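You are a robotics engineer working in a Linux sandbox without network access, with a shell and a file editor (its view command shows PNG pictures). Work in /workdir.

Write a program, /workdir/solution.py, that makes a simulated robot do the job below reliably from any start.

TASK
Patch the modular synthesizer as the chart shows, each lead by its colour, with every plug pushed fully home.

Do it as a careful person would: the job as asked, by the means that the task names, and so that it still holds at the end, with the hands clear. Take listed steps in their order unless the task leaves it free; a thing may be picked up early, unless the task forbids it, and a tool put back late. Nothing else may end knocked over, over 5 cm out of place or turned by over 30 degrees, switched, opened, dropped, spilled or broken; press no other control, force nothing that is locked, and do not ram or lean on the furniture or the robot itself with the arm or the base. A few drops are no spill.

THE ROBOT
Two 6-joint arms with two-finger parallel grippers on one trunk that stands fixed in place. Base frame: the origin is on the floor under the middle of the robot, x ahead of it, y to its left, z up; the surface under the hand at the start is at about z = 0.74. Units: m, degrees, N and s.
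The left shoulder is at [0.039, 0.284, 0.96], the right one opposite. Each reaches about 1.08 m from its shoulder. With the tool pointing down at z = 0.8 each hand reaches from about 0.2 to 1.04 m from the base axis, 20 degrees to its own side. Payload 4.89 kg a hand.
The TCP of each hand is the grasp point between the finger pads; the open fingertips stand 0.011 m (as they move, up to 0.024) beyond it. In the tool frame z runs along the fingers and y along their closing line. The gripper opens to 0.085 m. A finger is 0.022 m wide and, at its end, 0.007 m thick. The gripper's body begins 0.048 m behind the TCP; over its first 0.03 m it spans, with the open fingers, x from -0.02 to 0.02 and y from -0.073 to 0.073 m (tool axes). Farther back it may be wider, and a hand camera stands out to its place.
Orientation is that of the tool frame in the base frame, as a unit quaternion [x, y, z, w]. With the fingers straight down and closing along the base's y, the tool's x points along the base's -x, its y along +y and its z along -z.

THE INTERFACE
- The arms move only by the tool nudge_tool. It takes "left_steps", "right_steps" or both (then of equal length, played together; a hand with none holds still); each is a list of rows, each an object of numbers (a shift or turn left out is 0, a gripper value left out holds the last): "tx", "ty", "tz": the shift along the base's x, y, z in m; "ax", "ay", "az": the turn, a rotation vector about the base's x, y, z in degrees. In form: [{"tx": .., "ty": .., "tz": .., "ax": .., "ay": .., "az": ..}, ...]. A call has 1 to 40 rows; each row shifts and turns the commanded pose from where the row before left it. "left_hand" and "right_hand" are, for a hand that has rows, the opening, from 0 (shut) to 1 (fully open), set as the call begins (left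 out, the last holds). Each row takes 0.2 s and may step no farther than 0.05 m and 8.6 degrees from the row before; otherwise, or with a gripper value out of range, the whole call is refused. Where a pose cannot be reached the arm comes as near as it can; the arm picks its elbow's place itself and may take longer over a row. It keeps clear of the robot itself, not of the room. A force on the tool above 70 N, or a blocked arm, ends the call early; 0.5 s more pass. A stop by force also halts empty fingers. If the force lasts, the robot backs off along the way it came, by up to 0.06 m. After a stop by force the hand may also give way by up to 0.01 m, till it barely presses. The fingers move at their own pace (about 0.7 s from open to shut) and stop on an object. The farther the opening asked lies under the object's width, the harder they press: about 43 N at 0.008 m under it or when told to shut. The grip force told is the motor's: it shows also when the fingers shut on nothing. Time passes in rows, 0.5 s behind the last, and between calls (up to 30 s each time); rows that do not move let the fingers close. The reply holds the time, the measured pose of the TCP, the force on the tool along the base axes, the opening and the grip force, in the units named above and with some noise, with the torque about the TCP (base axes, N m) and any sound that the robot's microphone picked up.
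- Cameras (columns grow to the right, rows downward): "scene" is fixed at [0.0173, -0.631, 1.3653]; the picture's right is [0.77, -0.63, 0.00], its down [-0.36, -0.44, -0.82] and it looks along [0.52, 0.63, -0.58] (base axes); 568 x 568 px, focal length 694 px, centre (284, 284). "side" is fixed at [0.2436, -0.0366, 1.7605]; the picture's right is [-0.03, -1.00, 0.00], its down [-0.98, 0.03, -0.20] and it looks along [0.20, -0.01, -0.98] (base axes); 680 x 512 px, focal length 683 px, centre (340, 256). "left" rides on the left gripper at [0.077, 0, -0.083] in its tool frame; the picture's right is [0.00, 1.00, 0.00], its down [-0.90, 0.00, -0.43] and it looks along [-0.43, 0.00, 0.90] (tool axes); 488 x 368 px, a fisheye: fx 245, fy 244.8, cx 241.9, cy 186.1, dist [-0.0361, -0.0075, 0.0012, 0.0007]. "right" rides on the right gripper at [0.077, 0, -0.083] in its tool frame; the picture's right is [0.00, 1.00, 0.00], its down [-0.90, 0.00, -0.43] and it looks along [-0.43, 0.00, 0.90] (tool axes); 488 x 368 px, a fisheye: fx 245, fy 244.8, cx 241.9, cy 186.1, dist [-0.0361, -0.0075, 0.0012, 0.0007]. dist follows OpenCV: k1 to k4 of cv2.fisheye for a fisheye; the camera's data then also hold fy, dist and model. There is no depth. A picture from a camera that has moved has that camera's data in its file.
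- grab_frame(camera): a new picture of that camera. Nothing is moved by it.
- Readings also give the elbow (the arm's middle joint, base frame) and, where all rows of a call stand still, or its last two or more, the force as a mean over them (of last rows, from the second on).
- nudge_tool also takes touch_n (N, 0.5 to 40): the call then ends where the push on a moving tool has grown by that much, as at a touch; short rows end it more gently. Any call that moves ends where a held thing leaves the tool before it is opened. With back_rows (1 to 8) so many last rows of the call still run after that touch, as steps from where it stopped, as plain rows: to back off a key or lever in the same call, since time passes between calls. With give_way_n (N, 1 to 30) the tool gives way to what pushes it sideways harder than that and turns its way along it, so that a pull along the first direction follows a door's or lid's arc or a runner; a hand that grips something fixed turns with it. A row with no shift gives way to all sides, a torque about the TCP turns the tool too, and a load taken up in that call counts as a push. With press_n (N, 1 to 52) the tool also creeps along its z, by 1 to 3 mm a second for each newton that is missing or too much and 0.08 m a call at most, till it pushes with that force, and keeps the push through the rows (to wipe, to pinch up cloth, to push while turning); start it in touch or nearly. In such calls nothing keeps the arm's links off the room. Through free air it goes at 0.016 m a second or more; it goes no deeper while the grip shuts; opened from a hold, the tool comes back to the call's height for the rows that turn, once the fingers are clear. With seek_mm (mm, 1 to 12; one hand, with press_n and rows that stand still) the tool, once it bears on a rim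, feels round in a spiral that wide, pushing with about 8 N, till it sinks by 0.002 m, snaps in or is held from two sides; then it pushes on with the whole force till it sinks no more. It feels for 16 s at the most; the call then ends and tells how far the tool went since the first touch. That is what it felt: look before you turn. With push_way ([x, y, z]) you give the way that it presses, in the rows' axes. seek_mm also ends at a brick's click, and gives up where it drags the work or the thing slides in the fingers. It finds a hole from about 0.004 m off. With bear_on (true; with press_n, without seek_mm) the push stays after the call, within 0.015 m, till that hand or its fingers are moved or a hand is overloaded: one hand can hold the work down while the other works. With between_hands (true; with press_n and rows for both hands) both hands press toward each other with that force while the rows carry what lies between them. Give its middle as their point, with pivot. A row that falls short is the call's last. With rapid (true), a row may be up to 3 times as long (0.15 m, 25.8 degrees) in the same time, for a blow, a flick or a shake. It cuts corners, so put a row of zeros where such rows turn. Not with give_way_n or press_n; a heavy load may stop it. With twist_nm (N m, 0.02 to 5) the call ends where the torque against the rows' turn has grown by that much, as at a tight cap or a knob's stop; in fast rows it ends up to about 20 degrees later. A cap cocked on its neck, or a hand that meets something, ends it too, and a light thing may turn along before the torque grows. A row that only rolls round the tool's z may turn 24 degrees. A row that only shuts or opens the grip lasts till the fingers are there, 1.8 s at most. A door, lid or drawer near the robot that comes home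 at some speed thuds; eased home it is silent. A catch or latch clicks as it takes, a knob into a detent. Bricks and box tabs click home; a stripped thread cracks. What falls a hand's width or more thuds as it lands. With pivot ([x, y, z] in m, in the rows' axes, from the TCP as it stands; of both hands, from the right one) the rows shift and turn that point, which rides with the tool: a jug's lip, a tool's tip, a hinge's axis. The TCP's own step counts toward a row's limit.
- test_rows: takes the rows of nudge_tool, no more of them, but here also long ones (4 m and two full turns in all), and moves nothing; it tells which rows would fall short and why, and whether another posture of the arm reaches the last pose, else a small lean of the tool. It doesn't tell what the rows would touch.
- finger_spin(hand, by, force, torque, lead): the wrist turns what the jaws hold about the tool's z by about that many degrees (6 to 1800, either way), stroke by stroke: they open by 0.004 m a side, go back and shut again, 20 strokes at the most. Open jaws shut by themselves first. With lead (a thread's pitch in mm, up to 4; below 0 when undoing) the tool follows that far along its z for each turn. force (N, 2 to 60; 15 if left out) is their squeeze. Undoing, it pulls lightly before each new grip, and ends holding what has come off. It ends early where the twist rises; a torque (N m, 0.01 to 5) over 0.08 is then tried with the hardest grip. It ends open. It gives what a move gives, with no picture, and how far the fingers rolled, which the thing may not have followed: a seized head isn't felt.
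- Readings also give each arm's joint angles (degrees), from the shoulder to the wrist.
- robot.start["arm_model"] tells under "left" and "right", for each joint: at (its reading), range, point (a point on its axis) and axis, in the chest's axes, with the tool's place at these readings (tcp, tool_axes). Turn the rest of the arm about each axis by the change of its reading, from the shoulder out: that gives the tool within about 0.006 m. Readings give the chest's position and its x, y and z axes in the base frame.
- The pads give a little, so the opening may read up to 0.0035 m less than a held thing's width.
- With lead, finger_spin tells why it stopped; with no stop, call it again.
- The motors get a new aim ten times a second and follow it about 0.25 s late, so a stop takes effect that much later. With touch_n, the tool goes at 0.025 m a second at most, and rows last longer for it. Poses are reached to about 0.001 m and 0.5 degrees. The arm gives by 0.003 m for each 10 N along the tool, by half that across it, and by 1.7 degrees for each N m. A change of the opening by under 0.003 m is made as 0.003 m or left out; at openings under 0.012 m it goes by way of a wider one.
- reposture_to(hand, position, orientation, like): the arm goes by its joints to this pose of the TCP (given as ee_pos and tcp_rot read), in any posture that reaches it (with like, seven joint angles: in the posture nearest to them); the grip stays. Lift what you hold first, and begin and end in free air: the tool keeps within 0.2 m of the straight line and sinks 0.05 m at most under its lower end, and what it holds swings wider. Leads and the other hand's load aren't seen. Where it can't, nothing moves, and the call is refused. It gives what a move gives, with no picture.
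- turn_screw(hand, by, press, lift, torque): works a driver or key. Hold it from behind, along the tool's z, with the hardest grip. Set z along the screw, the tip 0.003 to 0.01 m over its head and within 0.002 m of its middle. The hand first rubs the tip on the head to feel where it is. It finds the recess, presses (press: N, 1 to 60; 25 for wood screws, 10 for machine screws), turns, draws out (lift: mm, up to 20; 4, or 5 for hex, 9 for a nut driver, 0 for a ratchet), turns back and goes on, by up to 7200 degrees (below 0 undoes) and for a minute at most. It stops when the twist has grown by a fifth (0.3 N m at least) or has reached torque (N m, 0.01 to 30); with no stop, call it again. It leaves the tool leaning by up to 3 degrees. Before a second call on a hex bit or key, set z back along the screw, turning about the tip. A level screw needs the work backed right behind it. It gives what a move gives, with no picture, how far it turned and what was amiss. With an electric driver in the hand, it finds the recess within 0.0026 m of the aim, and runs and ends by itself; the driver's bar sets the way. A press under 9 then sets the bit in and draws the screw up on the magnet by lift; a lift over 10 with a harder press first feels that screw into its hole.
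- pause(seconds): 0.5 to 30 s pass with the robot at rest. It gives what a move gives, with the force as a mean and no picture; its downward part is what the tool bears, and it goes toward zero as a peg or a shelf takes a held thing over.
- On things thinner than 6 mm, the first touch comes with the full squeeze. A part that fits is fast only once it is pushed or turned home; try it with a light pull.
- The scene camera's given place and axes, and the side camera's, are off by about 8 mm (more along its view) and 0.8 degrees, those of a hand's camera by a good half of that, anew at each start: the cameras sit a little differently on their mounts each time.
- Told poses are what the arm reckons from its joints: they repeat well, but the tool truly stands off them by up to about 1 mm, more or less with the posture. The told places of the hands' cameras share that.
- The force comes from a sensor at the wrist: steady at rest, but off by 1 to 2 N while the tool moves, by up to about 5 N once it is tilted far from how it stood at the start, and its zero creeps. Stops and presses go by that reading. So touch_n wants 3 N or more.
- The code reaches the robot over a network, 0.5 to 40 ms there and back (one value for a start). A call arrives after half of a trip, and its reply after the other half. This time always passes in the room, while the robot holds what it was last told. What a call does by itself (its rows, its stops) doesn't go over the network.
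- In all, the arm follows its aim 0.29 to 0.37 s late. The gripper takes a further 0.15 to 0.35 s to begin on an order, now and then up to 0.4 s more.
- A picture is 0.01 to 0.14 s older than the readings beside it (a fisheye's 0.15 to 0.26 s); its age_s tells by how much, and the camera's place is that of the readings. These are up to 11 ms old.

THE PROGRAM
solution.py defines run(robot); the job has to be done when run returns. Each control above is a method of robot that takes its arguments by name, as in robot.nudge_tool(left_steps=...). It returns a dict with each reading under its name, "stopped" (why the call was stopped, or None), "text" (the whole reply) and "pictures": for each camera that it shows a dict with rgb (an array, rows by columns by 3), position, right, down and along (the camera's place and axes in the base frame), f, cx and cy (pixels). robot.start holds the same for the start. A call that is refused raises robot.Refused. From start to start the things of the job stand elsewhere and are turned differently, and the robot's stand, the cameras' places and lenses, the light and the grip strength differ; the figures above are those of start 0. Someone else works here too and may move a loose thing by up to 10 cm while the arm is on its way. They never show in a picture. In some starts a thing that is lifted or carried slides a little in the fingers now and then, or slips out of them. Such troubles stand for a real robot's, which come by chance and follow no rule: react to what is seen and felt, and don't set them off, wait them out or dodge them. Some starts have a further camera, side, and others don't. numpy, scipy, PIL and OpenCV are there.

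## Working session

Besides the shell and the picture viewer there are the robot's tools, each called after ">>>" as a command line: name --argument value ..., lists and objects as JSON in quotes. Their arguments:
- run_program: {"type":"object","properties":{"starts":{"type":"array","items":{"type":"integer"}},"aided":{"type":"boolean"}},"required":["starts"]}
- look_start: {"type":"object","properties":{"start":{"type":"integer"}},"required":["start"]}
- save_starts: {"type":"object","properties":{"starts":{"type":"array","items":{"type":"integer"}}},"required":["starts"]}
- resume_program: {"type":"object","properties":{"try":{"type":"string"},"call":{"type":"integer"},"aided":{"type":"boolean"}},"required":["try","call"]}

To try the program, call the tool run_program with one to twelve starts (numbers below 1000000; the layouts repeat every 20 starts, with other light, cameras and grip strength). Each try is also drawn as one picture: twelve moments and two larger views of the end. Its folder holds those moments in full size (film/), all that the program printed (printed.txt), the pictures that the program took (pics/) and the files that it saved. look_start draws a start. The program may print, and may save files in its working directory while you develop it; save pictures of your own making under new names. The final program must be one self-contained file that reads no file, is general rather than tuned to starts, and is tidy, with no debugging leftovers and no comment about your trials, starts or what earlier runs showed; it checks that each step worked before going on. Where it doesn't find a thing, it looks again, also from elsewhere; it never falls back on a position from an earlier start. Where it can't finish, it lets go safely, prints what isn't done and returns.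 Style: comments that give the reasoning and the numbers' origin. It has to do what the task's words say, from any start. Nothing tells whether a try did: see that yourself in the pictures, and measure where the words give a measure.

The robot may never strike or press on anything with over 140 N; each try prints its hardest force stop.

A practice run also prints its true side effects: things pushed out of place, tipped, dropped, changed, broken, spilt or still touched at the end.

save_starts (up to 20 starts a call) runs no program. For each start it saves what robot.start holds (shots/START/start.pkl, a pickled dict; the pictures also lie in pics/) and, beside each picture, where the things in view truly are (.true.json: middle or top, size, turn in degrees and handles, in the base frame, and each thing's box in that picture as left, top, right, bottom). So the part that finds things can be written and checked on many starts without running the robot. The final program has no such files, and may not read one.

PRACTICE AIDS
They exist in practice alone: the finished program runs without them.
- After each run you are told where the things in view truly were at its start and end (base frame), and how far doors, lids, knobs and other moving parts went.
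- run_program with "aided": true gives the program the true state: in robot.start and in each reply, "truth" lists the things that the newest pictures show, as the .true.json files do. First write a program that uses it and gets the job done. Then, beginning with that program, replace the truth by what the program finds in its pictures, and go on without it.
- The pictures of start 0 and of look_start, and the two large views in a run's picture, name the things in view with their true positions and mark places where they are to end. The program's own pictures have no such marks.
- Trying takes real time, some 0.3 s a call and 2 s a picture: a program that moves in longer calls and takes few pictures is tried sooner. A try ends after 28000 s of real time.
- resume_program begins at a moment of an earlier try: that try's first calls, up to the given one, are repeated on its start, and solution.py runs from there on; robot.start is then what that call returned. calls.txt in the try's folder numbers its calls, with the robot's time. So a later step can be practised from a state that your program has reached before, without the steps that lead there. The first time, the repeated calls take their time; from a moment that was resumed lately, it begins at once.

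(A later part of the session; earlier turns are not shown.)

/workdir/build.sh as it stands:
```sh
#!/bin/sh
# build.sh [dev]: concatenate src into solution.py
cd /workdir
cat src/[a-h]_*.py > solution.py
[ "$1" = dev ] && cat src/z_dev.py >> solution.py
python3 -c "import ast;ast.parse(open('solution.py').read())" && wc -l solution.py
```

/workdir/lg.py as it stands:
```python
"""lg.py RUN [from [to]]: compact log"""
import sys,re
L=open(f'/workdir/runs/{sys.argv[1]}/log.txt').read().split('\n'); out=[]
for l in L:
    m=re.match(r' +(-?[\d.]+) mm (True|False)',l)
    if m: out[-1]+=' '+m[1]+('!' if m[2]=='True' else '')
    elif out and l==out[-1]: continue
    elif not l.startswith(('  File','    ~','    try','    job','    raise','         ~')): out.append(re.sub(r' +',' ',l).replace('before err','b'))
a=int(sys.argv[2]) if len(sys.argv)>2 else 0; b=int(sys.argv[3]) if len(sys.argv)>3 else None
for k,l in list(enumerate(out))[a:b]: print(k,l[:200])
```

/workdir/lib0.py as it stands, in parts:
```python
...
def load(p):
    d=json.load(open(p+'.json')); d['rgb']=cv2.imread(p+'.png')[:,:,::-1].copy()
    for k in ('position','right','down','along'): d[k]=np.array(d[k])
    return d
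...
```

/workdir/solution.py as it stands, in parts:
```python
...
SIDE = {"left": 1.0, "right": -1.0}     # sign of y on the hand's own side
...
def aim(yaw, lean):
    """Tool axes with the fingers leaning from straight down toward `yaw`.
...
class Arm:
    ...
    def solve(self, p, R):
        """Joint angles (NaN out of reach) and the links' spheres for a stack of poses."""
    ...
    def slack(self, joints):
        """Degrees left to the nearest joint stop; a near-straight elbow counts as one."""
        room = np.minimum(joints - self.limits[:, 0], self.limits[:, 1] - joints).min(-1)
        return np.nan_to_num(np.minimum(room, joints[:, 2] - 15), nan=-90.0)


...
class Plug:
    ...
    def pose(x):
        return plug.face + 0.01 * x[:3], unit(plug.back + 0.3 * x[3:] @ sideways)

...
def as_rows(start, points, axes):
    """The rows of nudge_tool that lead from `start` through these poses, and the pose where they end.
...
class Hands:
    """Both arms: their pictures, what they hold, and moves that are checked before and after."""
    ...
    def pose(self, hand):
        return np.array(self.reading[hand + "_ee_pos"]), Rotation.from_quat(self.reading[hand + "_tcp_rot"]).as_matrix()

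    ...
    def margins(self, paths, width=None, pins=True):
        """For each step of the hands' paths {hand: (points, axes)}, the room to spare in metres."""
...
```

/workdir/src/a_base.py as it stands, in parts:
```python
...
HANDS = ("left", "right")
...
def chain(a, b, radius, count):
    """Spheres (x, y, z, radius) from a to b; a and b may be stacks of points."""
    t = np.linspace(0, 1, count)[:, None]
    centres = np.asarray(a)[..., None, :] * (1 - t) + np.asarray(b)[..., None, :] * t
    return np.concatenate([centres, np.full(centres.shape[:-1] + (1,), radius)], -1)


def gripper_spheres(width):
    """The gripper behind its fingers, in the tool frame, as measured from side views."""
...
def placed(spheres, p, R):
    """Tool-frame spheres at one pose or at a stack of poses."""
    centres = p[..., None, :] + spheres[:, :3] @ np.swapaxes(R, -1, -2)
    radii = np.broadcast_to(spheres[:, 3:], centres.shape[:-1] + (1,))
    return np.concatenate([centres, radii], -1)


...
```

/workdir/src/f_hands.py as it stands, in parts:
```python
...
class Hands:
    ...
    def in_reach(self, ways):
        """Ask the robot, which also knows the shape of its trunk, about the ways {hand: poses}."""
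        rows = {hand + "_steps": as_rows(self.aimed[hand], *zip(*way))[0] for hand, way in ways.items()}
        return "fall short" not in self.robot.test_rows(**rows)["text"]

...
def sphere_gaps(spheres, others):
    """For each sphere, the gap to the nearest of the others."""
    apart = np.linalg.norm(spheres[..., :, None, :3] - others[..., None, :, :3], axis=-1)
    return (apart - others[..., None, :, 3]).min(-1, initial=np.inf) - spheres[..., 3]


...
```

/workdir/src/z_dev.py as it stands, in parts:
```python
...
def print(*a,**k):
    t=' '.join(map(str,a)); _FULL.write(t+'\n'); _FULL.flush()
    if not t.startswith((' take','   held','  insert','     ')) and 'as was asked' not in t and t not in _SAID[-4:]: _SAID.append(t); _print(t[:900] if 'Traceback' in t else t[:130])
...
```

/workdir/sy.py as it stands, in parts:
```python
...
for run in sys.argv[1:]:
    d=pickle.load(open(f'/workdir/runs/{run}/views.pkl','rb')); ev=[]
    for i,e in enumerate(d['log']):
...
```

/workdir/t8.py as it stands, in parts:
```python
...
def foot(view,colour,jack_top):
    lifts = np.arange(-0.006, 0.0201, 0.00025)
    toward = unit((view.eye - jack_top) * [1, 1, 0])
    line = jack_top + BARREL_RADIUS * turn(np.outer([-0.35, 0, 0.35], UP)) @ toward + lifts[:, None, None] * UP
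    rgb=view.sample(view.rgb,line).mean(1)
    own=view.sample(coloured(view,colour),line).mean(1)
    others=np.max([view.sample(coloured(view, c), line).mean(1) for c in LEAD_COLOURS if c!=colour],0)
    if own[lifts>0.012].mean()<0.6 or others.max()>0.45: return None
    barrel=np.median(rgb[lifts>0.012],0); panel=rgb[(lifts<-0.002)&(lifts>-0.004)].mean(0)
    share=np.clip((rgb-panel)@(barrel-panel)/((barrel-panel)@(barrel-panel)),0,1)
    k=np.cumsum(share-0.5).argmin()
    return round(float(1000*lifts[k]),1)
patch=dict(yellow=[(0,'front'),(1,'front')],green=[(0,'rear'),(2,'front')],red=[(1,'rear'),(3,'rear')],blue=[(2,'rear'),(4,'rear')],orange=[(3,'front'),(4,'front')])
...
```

```bash
cd /workdir; python3 - <<'E'
s=open('t8.py').read()
s=s.replace("""    barrel=np.median(rgb[lifts>0.012],0); panel=rgb[(lifts<-0.002)&(lifts>-0.004)].mean(0)
    share=np.clip((rgb-panel)@(barrel-panel)/((barrel-panel)@(barrel-panel)),0,1)
    k=np.cumsum(share-0.5).argmin()
""","""    edge=np.linalg.norm(ndimage.gaussian_filter1d(np.log(rgb+0.1),3,axis=0,order=1),axis=1)
    k=(edge*np.maximum(ndimage.gaussian_filter1d(own,12,order=1),0)).argmax()
""")
open('t8.py','w').write(s)
E
python3 t8.py | cut -d']' -f1
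```

```text
yellow (0, 'front') [1.3, 1.3, 1.8, 1.3
yellow (1, 'front') [1.8, 2.5, 2.5, 2.5
green (0, 'rear') [1.5, 1.5, None, 1.5
green (2, 'front') [1.5, 2.5, 2.0, 2.0
red (1, 'rear') [1.8, 2.0, None, 2.3
red (3, 'rear') [None, 1.5, 2.0, 1.8
blue (2, 'rear') [1.3, None, 1.8, None
blue (4, 'rear') [None, 1.3, 1.5, 1.5
orange (3, 'front') [1.3, 2.0, 2.0, 2.0
orange (4, 'front') [0.8, 1.3, 1.8, 1.5
yellow (0, 'front') [0.8, 1.3, 2.0, 0.5
yellow (1, 'front') [2.3, -2.7, 2.5, -3.5
green (0, 'rear') [1.0, 1.3, None, 1.0
green (2, 'front') [1.8, 1.8, 2.3, 1.5
red (1, 'rear') [1.8, 1.5, None, -2.5
red (3, 'rear') [1.3, 1.0, 2.3, 0.8
blue (2, 'rear') [None, None, 2.3, None
blue (4, 'rear') [1.5, 1.0, 2.0, 0.8
orange (3, 'front') [1.3, 1.8, 2.3, 1.3
orange (4, 'front') [1.0, 0.8, 2.0, 1.0
```

```bash
cd /workdir; sed -i 's/np.log(rgb+0.1)/rgb/' t8.py; python3 t8.py | cut -d']' -f1
```

```text
yellow (0, 'front') [0.5, 0.8, 1.0, 0.8
yellow (1, 'front') [1.3, -3.0, 2.3, -2.7
green (0, 'rear') [1.0, 1.0, None, 1.0
green (2, 'front') [1.0, 2.0, 1.5, 1.5
red (1, 'rear') [1.5, -1.5, None, -2.0
red (3, 'rear') [None, 1.3, 1.5, 1.0
blue (2, 'rear') [0.5, None, 1.5, None
blue (4, 'rear') [None, 0.8, 1.0, 1.0
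orange (3, 'front') [0.5, 1.5, 1.8, 1.5
orange (4, 'front') [0.0, 0.8, 1.3, 0.8
yellow (0, 'front') [0.3, 0.5, 1.3, 0.0
yellow (1, 'front') [1.8, -3.0, 2.3, -3.5
green (0, 'rear') [0.5, 0.8, None, 0.3
green (2, 'front') [1.3, 1.5, 1.5, 1.3
red (1, 'rear') [1.5, 1.0, None, -3.0
red (3, 'rear') [0.8, 0.3, 1.5, 0.5
blue (2, 'rear') [None, None, 1.5, None
blue (4, 'rear') [1.0, 0.3, 1.5, 0.3
orange (3, 'front') [0.5, 1.3, 1.8, 1.0
orange (4, 'front') [0.3, 0.3, 1.5, 0.5
```

```bash
cd /workdir; python3 lg.py 028_start3 | tail -50; cat tr.py
```

```text
12  HOLD c210 [-0.48 4.31 13.23]
13  [call 212 stopped: stopped in row 9 (right hand): the held thing left the tool; the commanded pose is now the measured one]
14 blue lead: the plug slipped out of the right hand
15  [c220 short [] left goal [0.47 0.64 1.13] z [-0. 0.09 -1. ] off [-1. 1. 6.] 0.5 deg J [ -43. -8. 0. 99. 95. 93. -133.] ]
16 blue lead: the left hand fell short (out of reach)
17  MOVED v47 [-2.4 0.2 -1.2]
18  take c251 v54 blue right [ 0.33 -0.053 0.746] 0.99 err [-0. -1.3 -1. ] tilt 90/96 cost 1.05 slant 115 skew 10
19  [call 261 stopped: stopped in row 2 (right hand): the force on the tool changed by as much as was asked; the commanded pose now lies on the row's line, as far along as the tool got]
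20  [call 266 stopped: stopped in row 10 (left hand): the force on the tool changed by as much as was asked; the commanded pose now lies on the row's line, as far along as the tool got]
21  HOLD c267 [ 0.32 3.13 15.47]
22  take c282 v57 blue left [ 0.412 -0.005 0.866] 0.96 err [0.9 0.2 0.3] tilt 9/11 cost -1.26 slant 45 skew 0
23  take c306 v60 blue right [ 0.365 -0.02 0.957] 0.93 err [-1. 1.3 -1. ] tilt 22/23 cost -1.10 slant 45 skew 0
24  MOVED v61 [-6.3 3.4 -3. ]
25  held v61 l [12.1 0.1 27.9] slant 49 lat 0 s 0.58 err [-0.7 0.8 0.3] tilt 4/3
26  held v61 r [ 9.3 -0.4 30.6] slant 44 lat 1 s 0.59 err [-0.1 0.3 -1.1] tilt 1/1
27  insert c315 left (2, 'rear') yaw -22 13.2!
28  held v63 r [ 9.3 -0.6 30.5] slant 45 lat -1 s 0.59 err [ 0.3 0.1 -1.2] tilt 2/1
29  insert c335 right (4, 'rear') yaw 15 14.2!
30  take c382 v74 green right [ 0.412 -0.279 0.746] 0.99 err [-0.5 -0.8 0. ] tilt 90/90 cost -0.73 slant 45 skew 10
31  take c402 v77 green left [0.391 0.027 0.939] 0.98 err [1. 1. 1.7] tilt 0/4 cost -1.26 slant 45 skew 0
32  held v78 r [ 7.3 -0.7 34.4] slant 47 lat 0 s 0.64 err [ 0.1 -0.4 -0.4] tilt 2/1
33  held v78 l [13.3 0.5 31. ] slant 50 lat -0 s 0.58 err [0.1 1.3 0.3] tilt 5/4
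34  insert c411 left (0, 'rear') yaw -25 13.8!
35  held v80 r [ 6.3 0. 35.2] slant 45 lat -0 s 0.68 err [ 1. 0.4 -0.6] tilt 2/0
36  insert c432 right (2, 'front') yaw 30 18.3!
37  take c482 v91 orange left [0.308 0.119 0.746] 0.99 err [0.1 0.7 0. ] tilt 90/90 cost -0.55 slant 45 skew 20
38  take c502 v94 orange right [ 0.396 -0.017 0.944] 0.90 err [-0.6 -0.6 0.5] tilt 4/3 cost -1.26 slant 45 skew 0
39  held v95 l [ 7.6 -0.5 35.9] slant 46 lat 2 s 0.78 err [0.2 0.3 1.4] tilt 3/3
40  held v95 r [10.5 0. 30.1] slant 46 lat 0 s 0.68 err [-0.5 -0.1 -0.6] tilt 1/1
41  insert c511 left (3, 'front') yaw -25 18.8!
42  held v97 r [10.4 -0.4 30.5] slant 46 lat 1 s 0.64 err [-0.3 0.3 -0.8] tilt 1/0
43  insert c534 right (4, 'front') yaw 15 14.1!
44  take c581 v108 yellow left [0.385 0.269 0.746] 0.99 err [0.2 1. 0. ] tilt 90/90 cost -0.90 slant 45 skew 0
45  take c601 v111 yellow right [ 0.403 -0.008 0.948] 0.98 err [ 0.3 -0. 0. ] tilt 4/3 cost -1.26 slant 45 skew 0
46  held v112 l [ 6.7 -0.4 34.2] slant 47 lat 1 s 0.77 err [-0.5 0.2 -0.5] tilt 2/1
47  held v112 r [11. 0.7 29.8] slant 47 lat -2 s 0.62 err [-0.7 1.1 -1. ] tilt 3/1
48  insert c610 left (0, 'front') yaw -25
49  [c611 short ["left hand out of reach, approached as far as the arm can: row 3 (row 3: the arm would meet the robot's body; short by 0.01 m and 0.0 degrees)"] left goal [0.382 0.154 0.85 ] z [ 0.66 -0
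50 yellow lead: the left hand fell short (out of reach)
51  held v114 l [ 6.2 0.3 34.4] slant 46 lat -0 s 0.71 err [-0.5 0.6 0. ] tilt 2/1
52  held v114 r [10.5 -0.5 30.1] slant 46 lat 0 s 0.67 err [ 0.2 -0.3 -0.9] tilt 1/1
53  insert c615 left (0, 'front') yaw -10 16.8!
54 yellow lead: no free way for the left hand
55 no free way for the left hand
56 stopped: no free way for the left hand
57 Not done: these leads are not in: yellow.
58 synth moved [-8. 4. -4.]
59 seated 9 pecks 9 takes 12
60 calls 633 cpu 120
61 
"""tr.py RUN HAND A B: trace calls"""
import sys,pickle,numpy as np
np.set_printoptions(precision=4,suppress=True,linewidth=200)
d=pickle.load(open(f'/workdir/runs/{sys.argv[1]}/views.pkl','rb')); h=sys.argv[2]
cmd=np.array(d['start'][h+'_ee_pos'])
for n,c in enumerate(d['calls']):
    if not c or c[0]!='nudge_tool': continue
    k,kw,r=c; rows=kw.get(h+'_steps',[])
    dv=np.array([[x.get(a,0) for a in('tx','ty','tz')] for x in rows]).sum(0) if rows else np.zeros(3); cmd=cmd+dv
    if int(sys.argv[3])<=n<=int(sys.argv[4]):
        print(n,len(rows),{a:round(b,2) for a,b in kw.items() if 'steps' not in a},'d',(dv*1000).round(1),'pos',np.array(r[h+'_ee_pos']),'F',r[h+'_contact_force'],'w',r[h+'_width'],(r['stopped'] or '')[11:60],[l for l in r['text'].split('\n') if l.startswith('heard')] or '')
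```

```bash
cd /workdir; cat > t8.py <<'E'
import pickle,numpy as np
d=pickle.load(open('runs/028_start3/views.pkl','rb'))
for n in list(range(606,612))+list(range(626,634)):
    c=d['calls'][n]
    if c[0]=='grab_frame': continue
    print(n,c[0],{k:(len(v) if 'steps' in k else v) for k,v in c[1].items()}, c[2]['text'][:700] if c[0]=='test_rows' else (c[2]['left_ee_pos'],c[2]['left_joint angles'],c[2]['right_ee_pos']))
E
python3 t8.py; python3 -c "
import pickle;s=pickle.load(open('/workdir/shots/3/start.pkl','rb'));print([k for k in s]); print(s['arm_model']['left'])"
```

```text
606 nudge_tool {'right_steps': 6, 'right_hand': 0.0} ([0.3501, 0.0295, 1.2207], [30.2, -24.7, 0.0, 117.9, 136.2, 76.3, -14.1], [0.3932, -0.0193, 0.9752])
607 test_rows {'left_steps': 2, 'right_steps': 2} every row is in reach
608 nudge_tool {'left_steps': 13, 'right_steps': 13} ([0.3827, 0.1528, 0.9448], [17.9, -7.0, 0.0, 156.4, 194.3, 85.0, -5.2], [0.3682, 0.0052, 0.9443])
611 nudge_tool {'left_steps': 8} ([0.3819, 0.1533, 0.9111], [17.6, 5.4, 0.0, 159.2, 210.9, 84.5, -5.2], [0.3683, 0.0051, 0.9443])
626 nudge_tool {'left_steps': 5} ([0.3794, 0.1486, 0.8202], [29.9, 37.1, 0.0, 154.8, 236.9, 103.8, 13.6], [0.3655, 0.0001, 0.9434])
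627 nudge_tool {'left_steps': 5} ([0.3791, 0.1484, 0.8198], [30.1, 37.8, 0.0, 154.8, 237.9, 104.2, 13.7], [0.3655, 0.0001, 0.9434])
628 nudge_tool {'left_steps': 5} ([0.3793, 0.1486, 0.8181], [30.1, 38.3, 0.0, 154.7, 238.5, 104.2, 13.7], [0.3655, 0.0001, 0.9434])
629 nudge_tool {'left_steps': 5} ([0.3793, 0.1483, 0.8166], [30.1, 39.0, 0.0, 154.6, 239.2, 104.2, 13.7], [0.3655, 0.0001, 0.9434])
630 nudge_tool {'left_steps': 7} ([0.3797, 0.1484, 0.8171], [29.6, 36.9, 0.0, 154.7, 236.0, 103.4, 13.5], [0.3658, 0.0002, 0.9433])
631 nudge_tool {'left_steps': 6, 'left_hand': 0.3529411764705882} ([0.3799, 0.1481, 0.8172], [29.7, 36.8, 0.0, 154.6, 235.7, 103.5, 13.6], [0.3657, 0.0001, 0.9433])
632 nudge_tool {'left_steps': 7} ([0.3367, 0.1557, 0.8604], [33.7, 23.0, 0.0, 160.2, 226.7, 106.2, 16.5], [0.3657, 0.0002, 0.9433])
633 nudge_tool {'right_steps': 6, 'right_hand': 0.5294117647058822} ([0.3368, 0.1556, 0.8603], [33.7, 22.9, 0.0, 160.2, 226.6, 106.2, 16.5], [0.3657, 0.0001, 0.9433])
['stopped', 'text', 't', 'left_ee_pos', 'left_tcp_rot', 'left_contact_force', 'left_moment', 'left_width', 'left_finger_force', 'left_joint angles', 'left_elbow', 'right_ee_pos', 'right_tcp_rot', 'right_contact_force', 'right_moment', 'right_width', 'right_finger_force', 'right_joint angles', 'right_elbow', 'chest position', 'chest axes', 'pictures', 'arm_model']
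{'at': [1.16, -1.27, 0.0, 99.16, 97.88, 90.06, 1.15], 'range': [[-170.0, 170.0], [-95.0, 112.0], [0.0, 0.0], [2.0, 164.0], [-66.0, 273.0], [-170.0, 170.0], [-175.0, 175.0]], 'point': [[0.06, 0.42, 0.0], [0.0572, 0.282, 0.0], [0.0572, 0.282, 0.0], [0.0504, 0.4132, 0.4249], [0.4386, 0.4053, 0.3711], [0.4361, 0.2783, 0.3711], [0.536, 0.2764, 0.2711]], 'axis': [[0.0, 0.0, -1.0], [0.0203, 0.9998, 0.0], [0.0, 0.0, 0.0], [0.0203, 0.9998, 0.0], [-0.0203, -0.9998, 0.0], [0.9998, -0.0203, -0.0002], [0.0001, -0.0011, 1.0]], 'slides': [False, False, False, False, False, False, False], 'tcp': [0.536, 0.2766, 0.129], 'tool_axes': [[-1.0, 0.0003, 0.0001], [0.0003, 1.0, 0.0011], [-0.0001, 0.0011, -1.0]]}
```

```bash
cd /workdir; cat x1.py; for r in 026_start3 027_start3; do echo $r; tail -40 runs/$r/log.txt | cut -c1-130; done
```

```text
def _syn(s):
    v=s.hands.look('left'); return [(t['centre'],t['yaw']+90,t.get('tilt')) for t in v.truth if 'synth' in t['name']],[t['centre'] for t in v.truth if 'blue plug' in t['name']]
def _hang(s,hand):
    H=s.hands
    H.must_go('left',[viewpoint(to_base(s.synth,[0,-0.1,0.05]),-60,15,0.35)])
    print(_syn(s))
    for d,n in _PULL:
        for k in range(n):
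            H.shift(hand,np.array(d)*1.0,0.005)
            print(H.pose(hand)[0].round(3),H.reading[hand+'_mean force'],_syn(s))
    _stop()
Job.hang=_hang
_PULL=[((0,-0.03,0),9),((0,0,0.06),5)]
026_start3
([], [[0.269, -0.105, 0.746], [0.267, -0.147, 0.796]])
[ 0.286 -0.151  0.846] [1.14, 1.66, -1.49] ([], [[0.269, -0.105, 0.746], [0.267, -0.147, 0.826]])
[ 0.286 -0.151  0.875] [2.38, 1.75, -3.28] ([], [[0.269, -0.104, 0.746], [0.267, -0.147, 0.855]])
[ 0.286 -0.15   0.905] [3.02, 1.67, -5.07] ([], [[0.269, -0.101, 0.746], [0.267, -0.147, 0.886]])
[ 0.286 -0.15   0.935] [2.31, 1.9, -5.0] ([([0.44, 0.026, 0.772], -2.0, 0)], [[0.267, -0.099, 0.746], [0.269, -0.147, 0.92]])
[ 0.285 -0.15   0.966] [2.0, 2.29, -5.86] ([([0.435, 0.029, 0.772], -5.0, 0)], [[0.267, -0.092, 0.747], [0.268, -0.147, 0.951]])
[ 0.286 -0.15   0.996] [1.51, 1.63, -6.39] ([([0.428, 0.032, 0.772], -8.0, 0)], [[0.278, -0.053, 0.747], [0.269, -0.147, 0.981]])
[ 0.285 -0.15   1.025] [0.49, 2.09, -7.02] ([([0.424, 0.035, 0.772], -10.0, 0)], [[0.299, -0.041, 0.747], [0.269, -0.147, 1.011]])
[ 0.285 -0.15   1.056] [0.87, 2.18, -6.77] ([([0.421, 0.037, 0.772], -12.0, 0)], [[0.326, -0.053, 0.749], [0.269, -0.147, 1.042]])
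[ 0.285 -0.151  1.086] [0.06, 1.06, -1.7] ([([0.421, 0.037, 0.772], -12.0, 0)], [[0.308, -0.183, 0.755], [0.269, -0.147, 1.071]])
Traceback .py", line 1373, in run
    job.patch(colour, jacks)
    ~~~~~~~~~^^^^^^^^^^^^^^^
  File "solution.py", line 1343, in patch
    self.advance(colour, jacks)
    ~~~~~~~~~~~~^^^^^^^^^^^^^^^
  File "solution.py", line 1423, in g
    r=f(*a,**k)
  File "solution.py", line 1335, in advance
    self.hang(holder)
    ~~~~~~~~~^^^^^^^^
  File "solution.py", line 1480, in _hang
    raise KeyError
KeyError

seated 2 pecks 0 takes 0
calls 217 tests 1 views 10 cpu 0 t 280.8
027_start3
([], [[0.269, -0.106, 0.746], [0.267, -0.147, 0.795]])
[ 0.286 -0.181  0.815] [0.55, 2.06, -1.17] ([], [[0.269, -0.106, 0.746], [0.267, -0.177, 0.795]])
[ 0.286 -0.211  0.816] [1.71, 2.58, -1.78] ([], [[0.269, -0.105, 0.746], [0.267, -0.207, 0.795]])
[ 0.285 -0.24   0.816] [2.44, 3.14, -2.57] ([], [[0.269, -0.105, 0.746], [0.267, -0.237, 0.795]])
[ 0.286 -0.27   0.816] [2.47, 5.07, -2.3] ([], [[0.269, -0.104, 0.746], [0.267, -0.267, 0.795]])
[ 0.286 -0.299  0.816] [2.87, 6.83, -2.65] ([], [[0.271, -0.092, 0.746], [0.267, -0.296, 0.795]])
[ 0.285 -0.33   0.816] [0.28, 2.42, -1.66] ([], [[0.292, -0.109, 0.746], [0.266, -0.327, 0.796]])
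[ 0.285 -0.36   0.816] [-0.13, 1.9, 0.62] ([], [[0.293, -0.114, 0.746], [0.266, -0.357, 0.796]])
[ 0.285 -0.39   0.816] [-0.01, 2.57, 2.9] ([], [[0.297, -0.135, 0.746], [0.266, -0.387, 0.796]])
[ 0.286 -0.42   0.816] [0.07, 2.91, 2.32] ([], [[0.3, -0.155, 0.746], [0.267, -0.417, 0.796]])
[ 0.285 -0.42   0.876] [-0.31, 1.5, -1.11] ([], [[0.305, -0.184, 0.746], [0.266, -0.417, 0.856]])
[ 0.285 -0.421  0.936] [-0.36, 0.86, -1.01] ([], [[0.309, -0.223, 0.746], [0.266, -0.417, 0.916]])
[ 0.285 -0.42   0.996] [-0.42, 1.66, -1.14] ([], [[0.319, -0.298, 0.749], [0.266, -0.417, 0.976]])
[ 0.285 -0.421  1.056] [-0.51, 1.28, -1.59] ([([0.443, 0.025, 0.772], -1.0, 0)], [[0.325, -0.328, 0.759], [0.266, -0.418, 1.036]])
[ 0.285 -0.421  1.115] [-0.58, 0.9, -1.26] ([([0.443, 0.025, 0.772], -1.0, 0)], [[0.326, -0.389, 0.786], [0.266, -0.417, 1.095]])
seated 2 pecks 0 takes 0
calls 227 tests 1 views 15 cpu 0 t 297.1
```

```bash
cd /workdir; cat > t8.py <<'E'
exec(open('dev.py').read())
for run in ('028_start3','028_start6'):
  d=pickle.load(open(f'runs/{run}/views.pkl','rb'))
  out=[]
  for n,s in d['snaps']:
    c=next(c for c in d['calls'][n::-1] if c and c[0]=='nudge_tool')[2]
    out.append((n,[ (np.round((np.array(c[h+'_ee_pos'])-s['aimed'][h][0])*1000,1).tolist(),round(np.degrees(Rotation.from_matrix(Rotation.from_quat(c[h+'_tcp_rot']).as_matrix()@s['aimed'][h][1].T).magnitude()),2)) for h in HANDS]))
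  for o in out[:26]: print(str(o).replace('np.float64',''))
E
python3 t8.py
```

```text
(58, [([-0.3, 0.3, 0.3], (0.11)), ([-0.1, -0.3, 0.1], (0.25))])
(95, [([-0.3, 0.6, 0.1], (0.26)), ([0.1, 0.1, 0.3], (0.29))])
(114, [([0.0, -0.0, -0.1], (0.15)), ([-0.3, 0.1, 0.3], (0.21))])
(136, [([-0.1, 0.2, -0.1], (0.29)), ([-0.4, 0.1, 0.2], (0.25))])
(157, [([-0.7, 0.3, -0.3], (0.3)), ([0.0, 0.1, -0.4], (0.12))])
(194, [([-0.5, 0.2, -0.4], (0.26)), ([-0.4, 0.2, 0.4], (0.08))])
(218, [([-0.9, 1.2, 5.5], (0.26)), ([0.2, 0.1, 0.0], (0.0))])
(220, [([0.0, 0.0, 0.0], (0.0)), ([0.1, 0.1, -0.1], (0.0))])
(257, [([-0.4, -0.2, 0.3], (0.2)), ([0.0, -1.4, -2.0], (0.28))])
(288, [([0.0, 0.3, -0.3], (0.18)), ([-0.0, 0.9, -0.6], (0.23))])
(311, [([-0.2, -0.0, -0.5], (0.24)), ([-0.5, 0.7, -0.7], (0.33))])
(331, [([0.3, -0.5, -0.2], (0.21)), ([-0.7, 1.0, -0.6], (0.11))])
(351, [([0.0, 0.3, 0.3], (0.41)), ([-0.1, 1.2, -0.8], (0.28))])
(388, [([0.1, -0.1, 0.2], (0.25)), ([-0.3, 0.9, -0.7], (0.24))])
(407, [([0.3, 0.1, 0.4], (0.16)), ([-0.3, 0.5, -0.6], (0.13))])
(427, [([0.0, 0.0, 0.0], (0.0)), ([-0.1, 0.6, -0.6], (0.33))])
(451, [([-0.4, -0.5, 0.5], (0.31)), ([-0.4, 0.4, -1.2], (0.26))])
(488, [([0.0, -0.1, 0.5], (0.3)), ([-0.3, 0.8, 0.0], (0.28))])
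(507, [([0.0, -0.4, 0.4], (0.27)), ([-0.6, 0.5, -0.9], (0.06))])
(530, [([0.0, -0.6, 0.5], (0.18)), ([-0.4, 1.1, -0.5], (0.24))])
(550, [([-0.1, -0.2, 0.5], (0.3)), ([-0.1, 0.6, -0.3], (0.41))])
(587, [([-0.2, -0.7, 0.6], (0.15)), ([-0.5, 1.6, -0.3], (0.26))])
(606, [([0.1, -0.5, 0.7], (0.24)), ([-0.5, 0.7, -0.5], (0.29))])
(611, [([0.0, 0.0, 0.0], (0.0)), ([-0.5, 1.1, 0.1], (0.36))])
(632, [([0.0, 0.0, 0.0], (0.0)), ([-0.6, 0.7, -0.5], (0.31))])
(632, [([0.0, 0.0, 0.0], (0.0)), ([-0.6, 0.7, -0.5], (0.31))])
(58, [([-0.1, -0.2, 0.1], (0.23)), ([-0.3, -0.3, -0.1], (0.28))])
(95, [([0.3, -0.1, 0.5], (0.22)), ([-0.1, -0.2, 0.0], (0.28))])
(114, [([0.1, -0.0, -0.1], (0.25)), ([0.3, -0.1, -0.5], (0.04))])
(124, [([0.3, 0.1, -0.0], (0.21)), ([-0.4, -0.2, -0.1], (0.24))])
(145, [([-0.3, 0.1, 0.1], (0.18)), ([-0.2, -0.2, 0.3], (0.26))])
(166, [([-0.1, -0.2, 0.1], (0.21)), ([0.1, 0.4, -0.2], (0.15))])
(199, [([-0.6, -0.0, 0.1], (0.2)), ([-0.1, -0.2, -0.1], (0.28))])
(237, [([0.3, -0.4, 0.2], (0.32)), ([0.9, 0.4, -0.8], (0.35))])
(257, [([-0.2, 0.2, 0.1], (0.0)), ([-1.5, -0.5, 0.4], (0.0))])
(274, [([-0.2, -0.1, 0.7], (0.31)), ([-2.0, -0.6, 0.9], (0.33))])
(298, [([-0.6, 0.3, -0.2], (0.15)), ([-1.5, -0.8, 0.8], (0.25))])
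(319, [([-0.2, 0.3, 0.0], (0.24)), ([-1.6, -0.6, 0.6], (0.2))])
(340, [([-0.6, 0.3, 0.5], (0.44)), ([-2.0, -0.5, 0.2], (0.11))])
(378, [([-0.6, 0.5, 0.1], (0.28)), ([-1.8, -0.2, 0.6], (0.23))])
(406, [([-0.7, -0.2, 0.1], (0.27)), ([-2.0, -0.5, 0.7], (0.24))])
(426, [([-0.5, 0.3, 0.2], (0.34)), ([-1.7, -0.1, 0.5], (0.18))])
(447, [([-0.6, 0.6, 0.8], (0.35)), ([-1.3, -0.8, 0.4], (0.27))])
(481, [([-0.6, 0.2, 0.1], (0.22)), ([-1.8, -0.4, 0.9], (0.11))])
(500, [([-0.6, 0.5, 0.3], (0.33)), ([-2.0, -0.1, 0.7], (0.23))])
(521, [([-0.4, 0.1, 0.7], (0.4)), ([-1.8, -0.5, 0.5], (0.2))])
(542, [([-0.7, 0.1, 0.4], (0.45)), ([-1.8, -0.4, 0.2], (0.23))])
(579, [([-0.1, 0.0, 0.5], (0.38)), ([-1.9, -0.5, 0.6], (0.41))])
(612, [([0.2, -0.4, -0.2], (0.19)), ([-0.1, 0.3, 0.1], (0.07))])
(616, [([0.2, -0.0, 0.1], (0.25)), ([-0.4, 0.5, -0.2], (0.13))])
(639, [([0.0, 0.0, -0.2], (0.25)), ([-0.4, -0.0, -0.7], (0.11))])
(659, [([-0.1, 0.4, -0.2], (0.13)), ([0.6, 0.0, -0.0], (0.35))])
```

```bash
cd /workdir; cat > x2.py <<'E'
import pickle
def run(robot):
    H=Hands(robot); rng=np.random.default_rng(0); out=[]
    for n in range(500):
        hand=HANDS[n%2]
        while True:
            p=rng.uniform([0.2,-0.12,0.77],[0.48,0.45,1.25])*[1,SIDE[hand],1]; R=aim(-SIDE[hand]*rng.uniform(-60,120),rng.uniform(0,60))
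            j,_=H.arms[hand].solve(p[None],R[None])
            if H.arms[hand].slack(j)[0]>1 and (j[0,2]>145 or p[1]*SIDE[hand]<0.1) and H.margins({hand:(p[None],R[None])})[0]>-0.3: break
        rows=as_rows(H.pose(hand),[p],[R])[0]
        t=robot.test_rows(**{hand+'_steps':rows})['text']
        out.append((hand,p,R,t))
        if n<12: print(hand,p.round(2),j.round(),t[:300])
    pickle.dump(out,open('reach.pkl','wb'))
E
./build.sh; cat x2.py >> solution.py
```

```text
1589 solution.py
```

>>> run_program --starts '[3]' --aided true

```text
start 3: the program ran to its end; ended at 7 s after 500 calls; force stops 0; side effects: none; picture: runs/029_start3/film.png
truly, at the start (base frame, m): yellow lead middle [0.496, 0.279, 0.743]; yellow plug middle [0.399, 0.307, 0.746], turned -95.0 degrees; yellow plug middle [0.395, 0.267, 0.746], turned -95.0 degrees; green lead middle [0.524, -0.266, 0.743]; green plug middle [0.426, -0.239, 0.746], turned -94.0 degrees; green plug middle [0.423, -0.279, 0.746], turned -94.0 degrees; red lead middle [0.362, 0.22, 0.743]; red plug middle [0.26, 0.225, 0.746], turned -81.0 degrees; red plug middle [0.266, 0.185, 0.746], turned -81.0 degrees; blue lead middle [0.368, -0.13, 0.743]; blue plug middle [0.269, -0.106, 0.746], turned -92.0 degrees; blue plug middle [0.268, -0.146, 0.746], turned -92.0 degrees; orange lead middle [0.333, 0.011, 0.743]; orange plug middle [0.349, 0.112, 0.746], turned -177.0 degrees; orange plug middle [0.309, 0.11, 0.746], turned -177.0 degrees; polish bottle middle [0.545, 0.425, 0.795], turned -75.0 degrees
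truly, at the end (base frame, m): yellow lead middle [0.496, 0.279, 0.743]; yellow plug middle [0.399, 0.307, 0.746], turned -95.0 degrees; yellow plug middle [0.395, 0.267, 0.746], turned -95.0 degrees; green lead middle [0.524, -0.266, 0.743]; green plug middle [0.426, -0.239, 0.746], turned -94.0 degrees; green plug middle [0.423, -0.279, 0.746], turned -94.0 degrees; red lead middle [0.362, 0.22, 0.743]; red plug middle [0.26, 0.225, 0.746], turned -81.0 degrees; red plug middle [0.266, 0.185, 0.746], turned -81.0 degrees; blue lead middle [0.368, -0.13, 0.743]; blue plug middle [0.269, -0.106, 0.746], turned -92.0 degrees; blue plug middle [0.268, -0.146, 0.746], turned -92.0 degrees; orange lead middle [0.333, 0.011, 0.743]; orange plug middle [0.349, 0.112, 0.746], turned -177.0 degrees; orange plug middle [0.309, 0.11, 0.746], turned -177.0 degrees; polish bottle middle [0.545, 0.425, 0.795], turned -75.0 degrees
left [0.38 0.03 0.79] [[ 55.  35. 109. 122. 134. 121.]] every row is in reach
right [0.43 0.12 1.18] [[ 58.  33.  46.  60. 130. 119.]] every row is in reach
left [ 0.21 -0.05  1.09] [[ 57. -16. 127. 148.  90.   0.]] every row is in reach
right [ 0.39 -0.1   0.83] [[ 12.  12. 147. 177.  64. -53.]] every row is in reach
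left [0.36 0.06 1.06] [[ 41. -10. 120. 128. 105.  38.]] every row is in reach
right [ 0.45 -0.01  1.07] [[ 52.  16.  94. 102. 140. 100.]] every row is in reach
left [0.42 0.02 1.19] [[ 43.   7.  77.  84. 110.  92.]] every row is in reach
right [0.31 0.01 0.81] [[ 43.  18. 135. 171.  90.  -1.]] every row is in reach
left [ 0.39 -0.01  1.22] [[40.  2. 78. 85. 94. 34.]] every row is in reach
right [0.47 0.04 1.24] [[ 17.   1.  89.  98.  41. -80.]] every row is in reach
left [0.33 0.01 1.15] [[ 32.  -8.  98.  95.  75. -73.]] every row is in reach
right [0.37 0.1  1.12] [[ 61.  29.  61.  65. 129. 127.]] every row is in reach
```

```bash
cd /workdir; cat > t8.py <<'E'
exec(open('dev.py').read())
import re,collections
out=pickle.load(open('runs/029_start3/reach.pkl','rb'))
class R: start=pickle.load(open('/workdir/shots/3/start.pkl','rb'))
H=Hands(R)
print(collections.Counter(re.sub(r'[\d.]+','#',t)[:200] for _,_,_,t in out))
rows=[]
for hand,p,Rm,t in out:
    j,l=H.arms[hand].solve(p[None],Rm[None]); g=placed(gripper_spheres(0.085),p,Rm)
    S=np.concatenate([l[0][12:],g]); 
    bad='fall short' in t
    k=(S[:,0]-S[:,3]).argmin()
    rows.append((round(float(S[k,0]-S[k,3]),3),bad,hand[0],int(k),S[k,:3].round(2),j[0].round(),re.findall(r'short by ([\d.]+)',t)))
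rows.sort(key=lambda r:r[0])
for r in rows:
    if r[1]: print(*r)
print()
for r in [r for r in rows if not r[1]][:25]: print(*r)
E
python3 t8.py
```

```text
Counter({'every row is in reach': 467, "right hand would fall short: row # (row #: the arm would meet the robot's body; short by # m and # degrees; no clear posture reaches the last pose from here; it does with the tool turned by [-#, -#, -": 7, "left hand would fall short: row # (row #: the arm would meet the robot's body; short by # m and # degrees; no clear posture reaches the last pose from here; it does with the tool turned by [-#, #, -#]": 6, "left hand would fall short: row # (row #: the arm would meet the robot's body; short by # m and # degrees; no clear posture reaches the last pose from here; it does with the tool turned by [-#, -#, -#": 5, "right hand would fall short: row # (row #: the arm would meet the robot's body; short by # m and # degrees; no clear posture reaches the last pose from here; it does with the tool turned by [-#, #, #]": 4, "left hand would fall short: row # (row #: the arm would meet the robot's body; short by # m and # degrees; no clear posture reaches the last pose from here; it does with the tool turned by [#, #, -#] ": 3, "right hand would fall short: row # (row #: the arm would meet the robot's body; short by # m and # degrees; no clear posture reaches the last pose from here; it does with the tool turned by [-#, #, -#": 3, 'left hand would fall short: row # (row #: the arm would meet the other arm; short by # m and # degrees; no clear posture reaches the last pose from here; it does with the tool turned by [-#, -#, -#] d': 1, "left hand would fall short: row # (row #: the arm would meet the robot's body; short by # m and # degrees; no clear posture reaches the last pose from here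)": 1, 'right hand would fall short: row # (row #: the arm would meet the other arm; short by # m and # degrees; no clear posture reaches the last pose from here; it does with the tool turned by [-#, #, -#] d': 1, "right hand would fall short: row # (row #: the arm would meet the robot's body; short by # m and # degrees; another posture of the arm reaches the last pose)": 1, "right hand would fall short: row # (row #: the arm would meet the robot's body; short by # m and # degrees; no clear posture reaches the last pose from here)": 1})
-0.061 True r 0 [-0.01 -0.37  1.08] [-35. -78. 162. 110.  97.  15.] ['0.039']
-0.054 True r 0 [ 0.   -0.42  1.13] [ -3. -68. 156.  96.  78. -55.] ['0.02']
-0.05 True r 0 [ 0.01 -0.37  1.1 ] [-45. -75. 160. 115.  38. -53.] ['0.013']
-0.039 True r 0 [ 0.02 -0.38  1.13] [ -44.  -69.  156.   55.   49. -134.] ['0.033']
-0.036 True r 0 [ 0.02 -0.41  1.11] [-16. -62. 161. 113. 103.  42.] ['0.022']
-0.028 True r 0 [ 0.03 -0.4   1.1 ] [ -33.  -60.  163.   99.   67. -101.] ['0.04']
-0.025 True r 0 [ 0.03 -0.41  1.17] [-25. -60. 151.  92.  87. -65.] ['0.017']
-0.025 True l 0 [0.03 0.4  1.12] [ -28.  -59.  159.   95.   84. -131.] ['0.05']
-0.019 True r 0 [ 0.04 -0.38  1.16] [-56. -63. 152.  94.  73. -73.] ['0.038']
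-0.019 True l 0 [0.04 0.4  1.1 ] [-36. -56. 162. 110.  83. -62.] ['0.027']
-0.016 True r 2 [ 0.03 -0.43  1.09] [ -73.  -67.  163.   74.   39. -118.] ['0.066']
-0.015 True l 2 [0.03 0.43 1.15] [ -80.  -65.  154.   61.   69. -146.] ['0.072']
-0.012 True r 6 [ 0.04 -0.26  1.04] [ 41. -18. 161. 182.  89.  -1.] ['0.018']
-0.0 True l 6 [0.05 0.11 0.89] [ 66.  39. 136. 204. 145.  56.] ['0.004']
0.001 True r 0 [ 0.06 -0.41  1.17] [ -69.  -54.  150.   73.   64. -133.] ['0.038']
0.014 True l 0 [0.07 0.42 1.11] [ 10. -41. 162. 163.  79. -12.] ['0.018']
0.016 True l 6 [ 0.07 -0.04  1.09] [ 72.  24. 108. 142. 149.  78.] ['0.019']
0.021 True l 6 [0.07 0.25 1.01] [ 34.  -2. 161. 180. 131.  60.] ['0.022']
0.022 True r 2 [ 0.07 -0.53  1.04] [ -69.  -13.  162.  111.   60. -148.] ['0.075']
0.029 True l 6 [0.08 0.25 0.99] [ 33.   4. 162. 209. 127.  33.] ['0.025']
0.03 True l 6 [0.08 0.22 1.01] [ 42.   5. 156. 177.  86. -15.] ['0.009']
0.039 True r 6 [ 0.09 -0.24  0.91] [ 32.  37. 161. 238.  71. -21.] ['0.064']
0.043 True r 0 [ 0.1  -0.47  1.12] [ -51.  -27.  158.   74.   68. -166.] ['0.096']
0.045 True r 0 [ 0.1  -0.42  1.1 ] [ -3. -27. 163. 137.  79. -85.] ['0.027']
0.048 True l 0 [0.1  0.46 1.19] [ -40.  -38.  146.   68.   66. -154.] ['0.048']
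0.049 True l 0 [0.1  0.42 1.11] [ -2. -29. 161. 152.  88.  -5.] ['0.011']
0.066 True l 0 [0.12 0.51 1.16] [ -56.  -24.  147.   65.   79. -173.] ['0.1']
0.066 True r 2 [ 0.12 -0.53  1.01] [-50.  -1. 162. 158.  58. -96.] ['0.036']
0.073 True l 0 [0.13 0.43 1.09] [-11. -17. 162. 168.  87.  -7.] ['0.014']
0.073 True r 6 [0.12 0.14 1.09] [ 70.  35.  90.  93. 132. 134.] ['0.019']
0.096 True l 6 [0.15 0.25 0.96] [ 17.  15. 160. 229. 116.  18.] ['0.004']
0.117 True l 2 [0.17 0.48 0.89] [-15.  53. 161. 268.  85.  -3.] ['0.038']
0.209 True l 6 [ 0.26 -0.15  1.38] [ 58.  30.  53.  65. 123. 122.] ['0.054']

-0.077 False r 6 [-0.03 -0.29  1.12] [ 64. -38. 153. 143. 145.  57.] []
-0.068 False l 6 [-0.02  0.14  1.28] [ 78. -14. 116. 123. 143.  65.] []
-0.059 False r 6 [-0.01 -0.15  1.1 ] [ 75.  -3. 138. 171. 141.  47.] []
-0.055 False l 6 [-0.    0.09  1.14] [ 78.   3. 125. 132. 143.  86.] []
-0.041 False r 6 [ 0.01 -0.1   1.12] [ 75.   3. 129. 153. 136.  61.] []
-0.033 False l 6 [0.02 0.25 1.13] [ 55. -28. 149. 132. 142.  76.] []
-0.032 False r 6 [ 0.02 -0.1   0.97] [ 73.  26. 135. 175. 129.  68.] []
-0.031 False r 6 [ 0.02 -0.17  1.22] [ 67. -20. 128. 151. 125.  32.] []
-0.027 False l 6 [0.02 0.   1.42] [ 76.   3.  83.  66. 138. 116.] []
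-0.026 False r 6 [ 0.02 -0.21  0.99] [ 61.  14. 153. 161. 138.  99.] []
-0.026 False r 6 [ 0.02 -0.13  1.24] [ 70. -13. 122. 118. 132.  78.] []
-0.025 False l 0 [0.03 0.41 1.13] [-20. -59. 157. 116.  51. -61.] []
-0.025 False r 6 [ 0.03 -0.26  1.05] [ 49. -17. 159. 158. 133.  67.] []
-0.022 False r 6 [0.03 0.04 1.31] [ 77.  10.  92.  64. 140. 135.] []
-0.021 False l 0 [0.03 0.41 1.16] [-21. -59. 152. 117. 100.  21.] []
-0.02 False l 6 [ 0.03 -0.    1.35] [ 76.   4.  90.  93. 128.  93.] []
-0.02 False r 6 [ 0.03 -0.12  1.27] [ 69. -12. 118. 121. 131.  68.] []
-0.011 False l 0 [0.04 0.41 1.15] [-24. -55. 154.  94.  55. -98.] []
-0.011 False r 6 [ 0.04 -0.15  1.23] [ 65. -15. 126. 123. 124.  68.] []
-0.009 False r 6 [ 0.04 -0.27  1.18] [ 32. -46. 147. 108. 118.  75.] []
-0.009 False l 6 [0.04 0.08 1.3 ] [ 70.  -7. 109. 123. 135.  61.] []
-0.008 False l 0 [0.05 0.42 1.14] [-18. -54. 155. 111.  84. -34.] []
-0.006 False r 6 [ 0.04 -0.07  1.14] [ 70.   6. 125. 106. 131. 125.] []
0.0 False r 6 [ 0.05 -0.23  1.17] [ 49. -30. 142. 166.  96.   4.] []
0.0 False r 6 [ 0.05 -0.03  1.28] [ 71.   1. 104. 106. 127.  88.] []
```

```bash
cd /workdir; cat >> t8.py <<'E'
print('----')
rows=[]
for hand,p,Rm,t in out:
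    if 'other arm' in t: continue
    j,l=H.arms[hand].solve(p[None],Rm[None]); g=placed(gripper_spheres(0.085),p,Rm); l=l[0]
    S=np.concatenate([l[14:],g]); A=H.arms[hand]
    bad='fall short' in t
    up=sphere_gaps(S,l[:6]).min(); sh=sphere_gaps(S,chain(A.base,A.base-[0,0,0.25],0.06,6)).min(); ch=sphere_gaps(S,chain(A.base*[0,0,1],A.base*[0,0,0],0.06,30)).min()
    rows.append((round(min(up,sh,ch),3),bad,round(up,3),round(sh,3),round(ch,3),hand[0],j[0].round(),re.findall(r'short by ([\d.]+)',t)))
rows.sort(key=lambda r:r[0])
for k,r in enumerate(rows):
    if k<50 or r[1]: print(k,*r)
E
python3 t8.py | sed -n '/----/,$p'
```

```text
----
0 -0.056 True -0.056 0.065 0.343 l [ -80.  -65.  154.   61.   69. -146.] ['0.072']
1 -0.056 False 0.153 0.206 -0.056 r [ 73.  26. 135. 175. 129.  68.] []
2 -0.045 True -0.045 0.04 0.338 l [ -56.  -24.  147.   65.   79. -173.] ['0.1']
3 -0.041 False 0.216 0.308 -0.041 l [ 72.  29. 119. 152. 140.  84.] []
4 -0.034 True -0.034 0.053 0.272 r [ -51.  -27.  158.   74.   68. -166.] ['0.096']
5 -0.033 True 0.153 0.19 -0.033 l [ 66.  39. 136. 204. 145.  56.] ['0.004']
6 -0.029 True -0.029 0.087 0.298 l [ -40.  -38.  146.   68.   66. -154.] ['0.048']
7 -0.028 True -0.028 0.013 0.265 l [-15.  53. 161. 268.  85.  -3.] ['0.038']
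8 -0.028 True -0.028 0.025 0.216 r [-35. -78. 162. 110.  97.  15.] ['0.039']
9 -0.024 True -0.024 0.097 0.367 r [ -69.  -54.  150.   73.   64. -133.] ['0.038']
10 -0.011 True -0.011 0.018 0.219 r [ -3. -27. 163. 137.  79. -85.] ['0.027']
11 -0.01 True -0.01 0.043 0.25 l [ -28.  -59.  159.   95.   84. -131.] ['0.05']
12 -0.008 True -0.008 0.019 0.245 r [ -33.  -60.  163.   99.   67. -101.] ['0.04']
13 -0.008 True -0.008 0.065 0.206 r [ -44.  -69.  156.   55.   49. -134.] ['0.033']
14 -0.008 False 0.217 0.309 -0.008 l [ 68.  27. 119. 154. 108.  64.] []
15 -0.007 False 0.198 0.274 -0.007 l [ 65.  27. 124. 167. 104.  42.] []
16 -0.007 True -0.007 0.023 0.36 r [-50.  -1. 162. 158.  58. -96.] ['0.036']
17 -0.007 True -0.007 0.023 0.199 l [ 10. -41. 162. 163.  79. -12.] ['0.018']
18 -0.004 True -0.004 0.025 0.245 l [-11. -17. 162. 168.  87.  -7.] ['0.014']
19 -0.003 True -0.003 0.024 0.383 r [ -69.  -13.  162.  111.   60. -148.] ['0.075']
20 -0.003 True -0.003 0.024 0.258 l [-36. -56. 162. 110.  83. -62.] ['0.027']
21 -0.001 True -0.001 0.031 0.223 l [ -2. -29. 161. 152.  88.  -5.] ['0.011']
22 0.0 True 0.0 0.028 0.15 l [ 34.  -2. 161. 180. 131.  60.] ['0.022']
23 0.0 True 0.0 0.043 0.181 r [ -3. -68. 156.  96.  78. -55.] ['0.02']
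24 0.002 True 0.002 0.025 0.15 l [ 33.   4. 162. 209. 127.  33.] ['0.025']
25 0.003 True 0.003 0.031 0.09 r [ 41. -18. 161. 182.  89.  -1.] ['0.018']
26 0.003 True 0.003 0.019 0.317 r [ -73.  -67.  163.   74.   39. -118.] ['0.066']
27 0.003 False 0.233 0.332 0.003 r [ 66.  39. 115. 171. 139.  67.] []
28 0.004 True 0.004 0.032 0.221 r [-16. -62. 161. 113. 103.  42.] ['0.022']
29 0.005 True 0.005 0.048 0.274 r [-25. -60. 151.  92.  87. -65.] ['0.017']
30 0.009 False 0.009 0.04 0.164 r [ 23.   4. 160. 168.  99.  63.] []
31 0.009 False 0.009 0.042 0.252 l [-10. -20. 159. 152.  96.  23.] []
32 0.011 True 0.011 0.04 0.241 r [-45. -75. 160. 115.  38. -53.] ['0.013']
33 0.011 False 0.19 0.269 0.011 l [ 78.   3. 125. 132. 143.  86.] []
34 0.011 False 0.011 0.044 0.295 r [-23. -11. 159. 159.  82. -35.] []
35 0.011 False 0.011 0.045 0.301 l [-29. -25. 159. 143.  67. -66.] []
36 0.012 False 0.046 0.085 0.012 r [ 61.  14. 153. 161. 138.  99.] []
37 0.012 False 0.012 0.046 0.125 r [ 49. -17. 159. 158. 133.  67.] []
38 0.013 False 0.147 0.205 0.013 r [ 62.  19. 135. 152. 118.  96.] []
39 0.013 False 0.013 0.044 0.259 l [ -8.   9. 159. 172.  38. -85.] []
40 0.014 False 0.014 0.044 0.208 r [  8.  10. 159. 185. 101.  36.] []
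41 0.014 False 0.014 0.048 0.179 l [ 18. -14. 159. 149.  98.  61.] []
42 0.014 False 0.014 0.048 0.257 l [-13. -28. 159. 166.  87.  -4.] []
43 0.015 False 0.015 0.049 0.199 r [ 12.   5. 158. 166.  77. -80.] []
44 0.015 True 0.015 0.027 0.104 r [ 32.  37. 161. 238.  71. -21.] ['0.064']
45 0.016 False 0.016 0.05 0.325 l [-30.  -6. 158. 164.  69. -60.] []
46 0.016 False 0.016 0.047 0.283 l [-16.   0. 159. 178.  80. -26.] []
47 0.017 False 0.183 0.253 0.017 r [ 68.  15. 128. 164. 113.  44.] []
48 0.017 False 0.017 0.052 0.314 r [-24.   2. 158. 159.  78. -93.] []
49 0.018 False 0.146 0.197 0.018 l [ 62.  19. 136. 172. 131.  65.] []
51 0.018 True 0.018 0.035 0.184 l [ 17.  15. 160. 229. 116.  18.] ['0.004']
64 0.029 True 0.029 0.07 0.317 r [-56. -63. 152.  94.  73. -73.] ['0.038']
68 0.032 True 0.032 0.066 0.079 l [ 42.   5. 156. 177.  86. -15.] ['0.009']
79 0.039 True 0.246 0.371 0.039 l [ 72.  24. 108. 142. 149.  78.] ['0.019']
```

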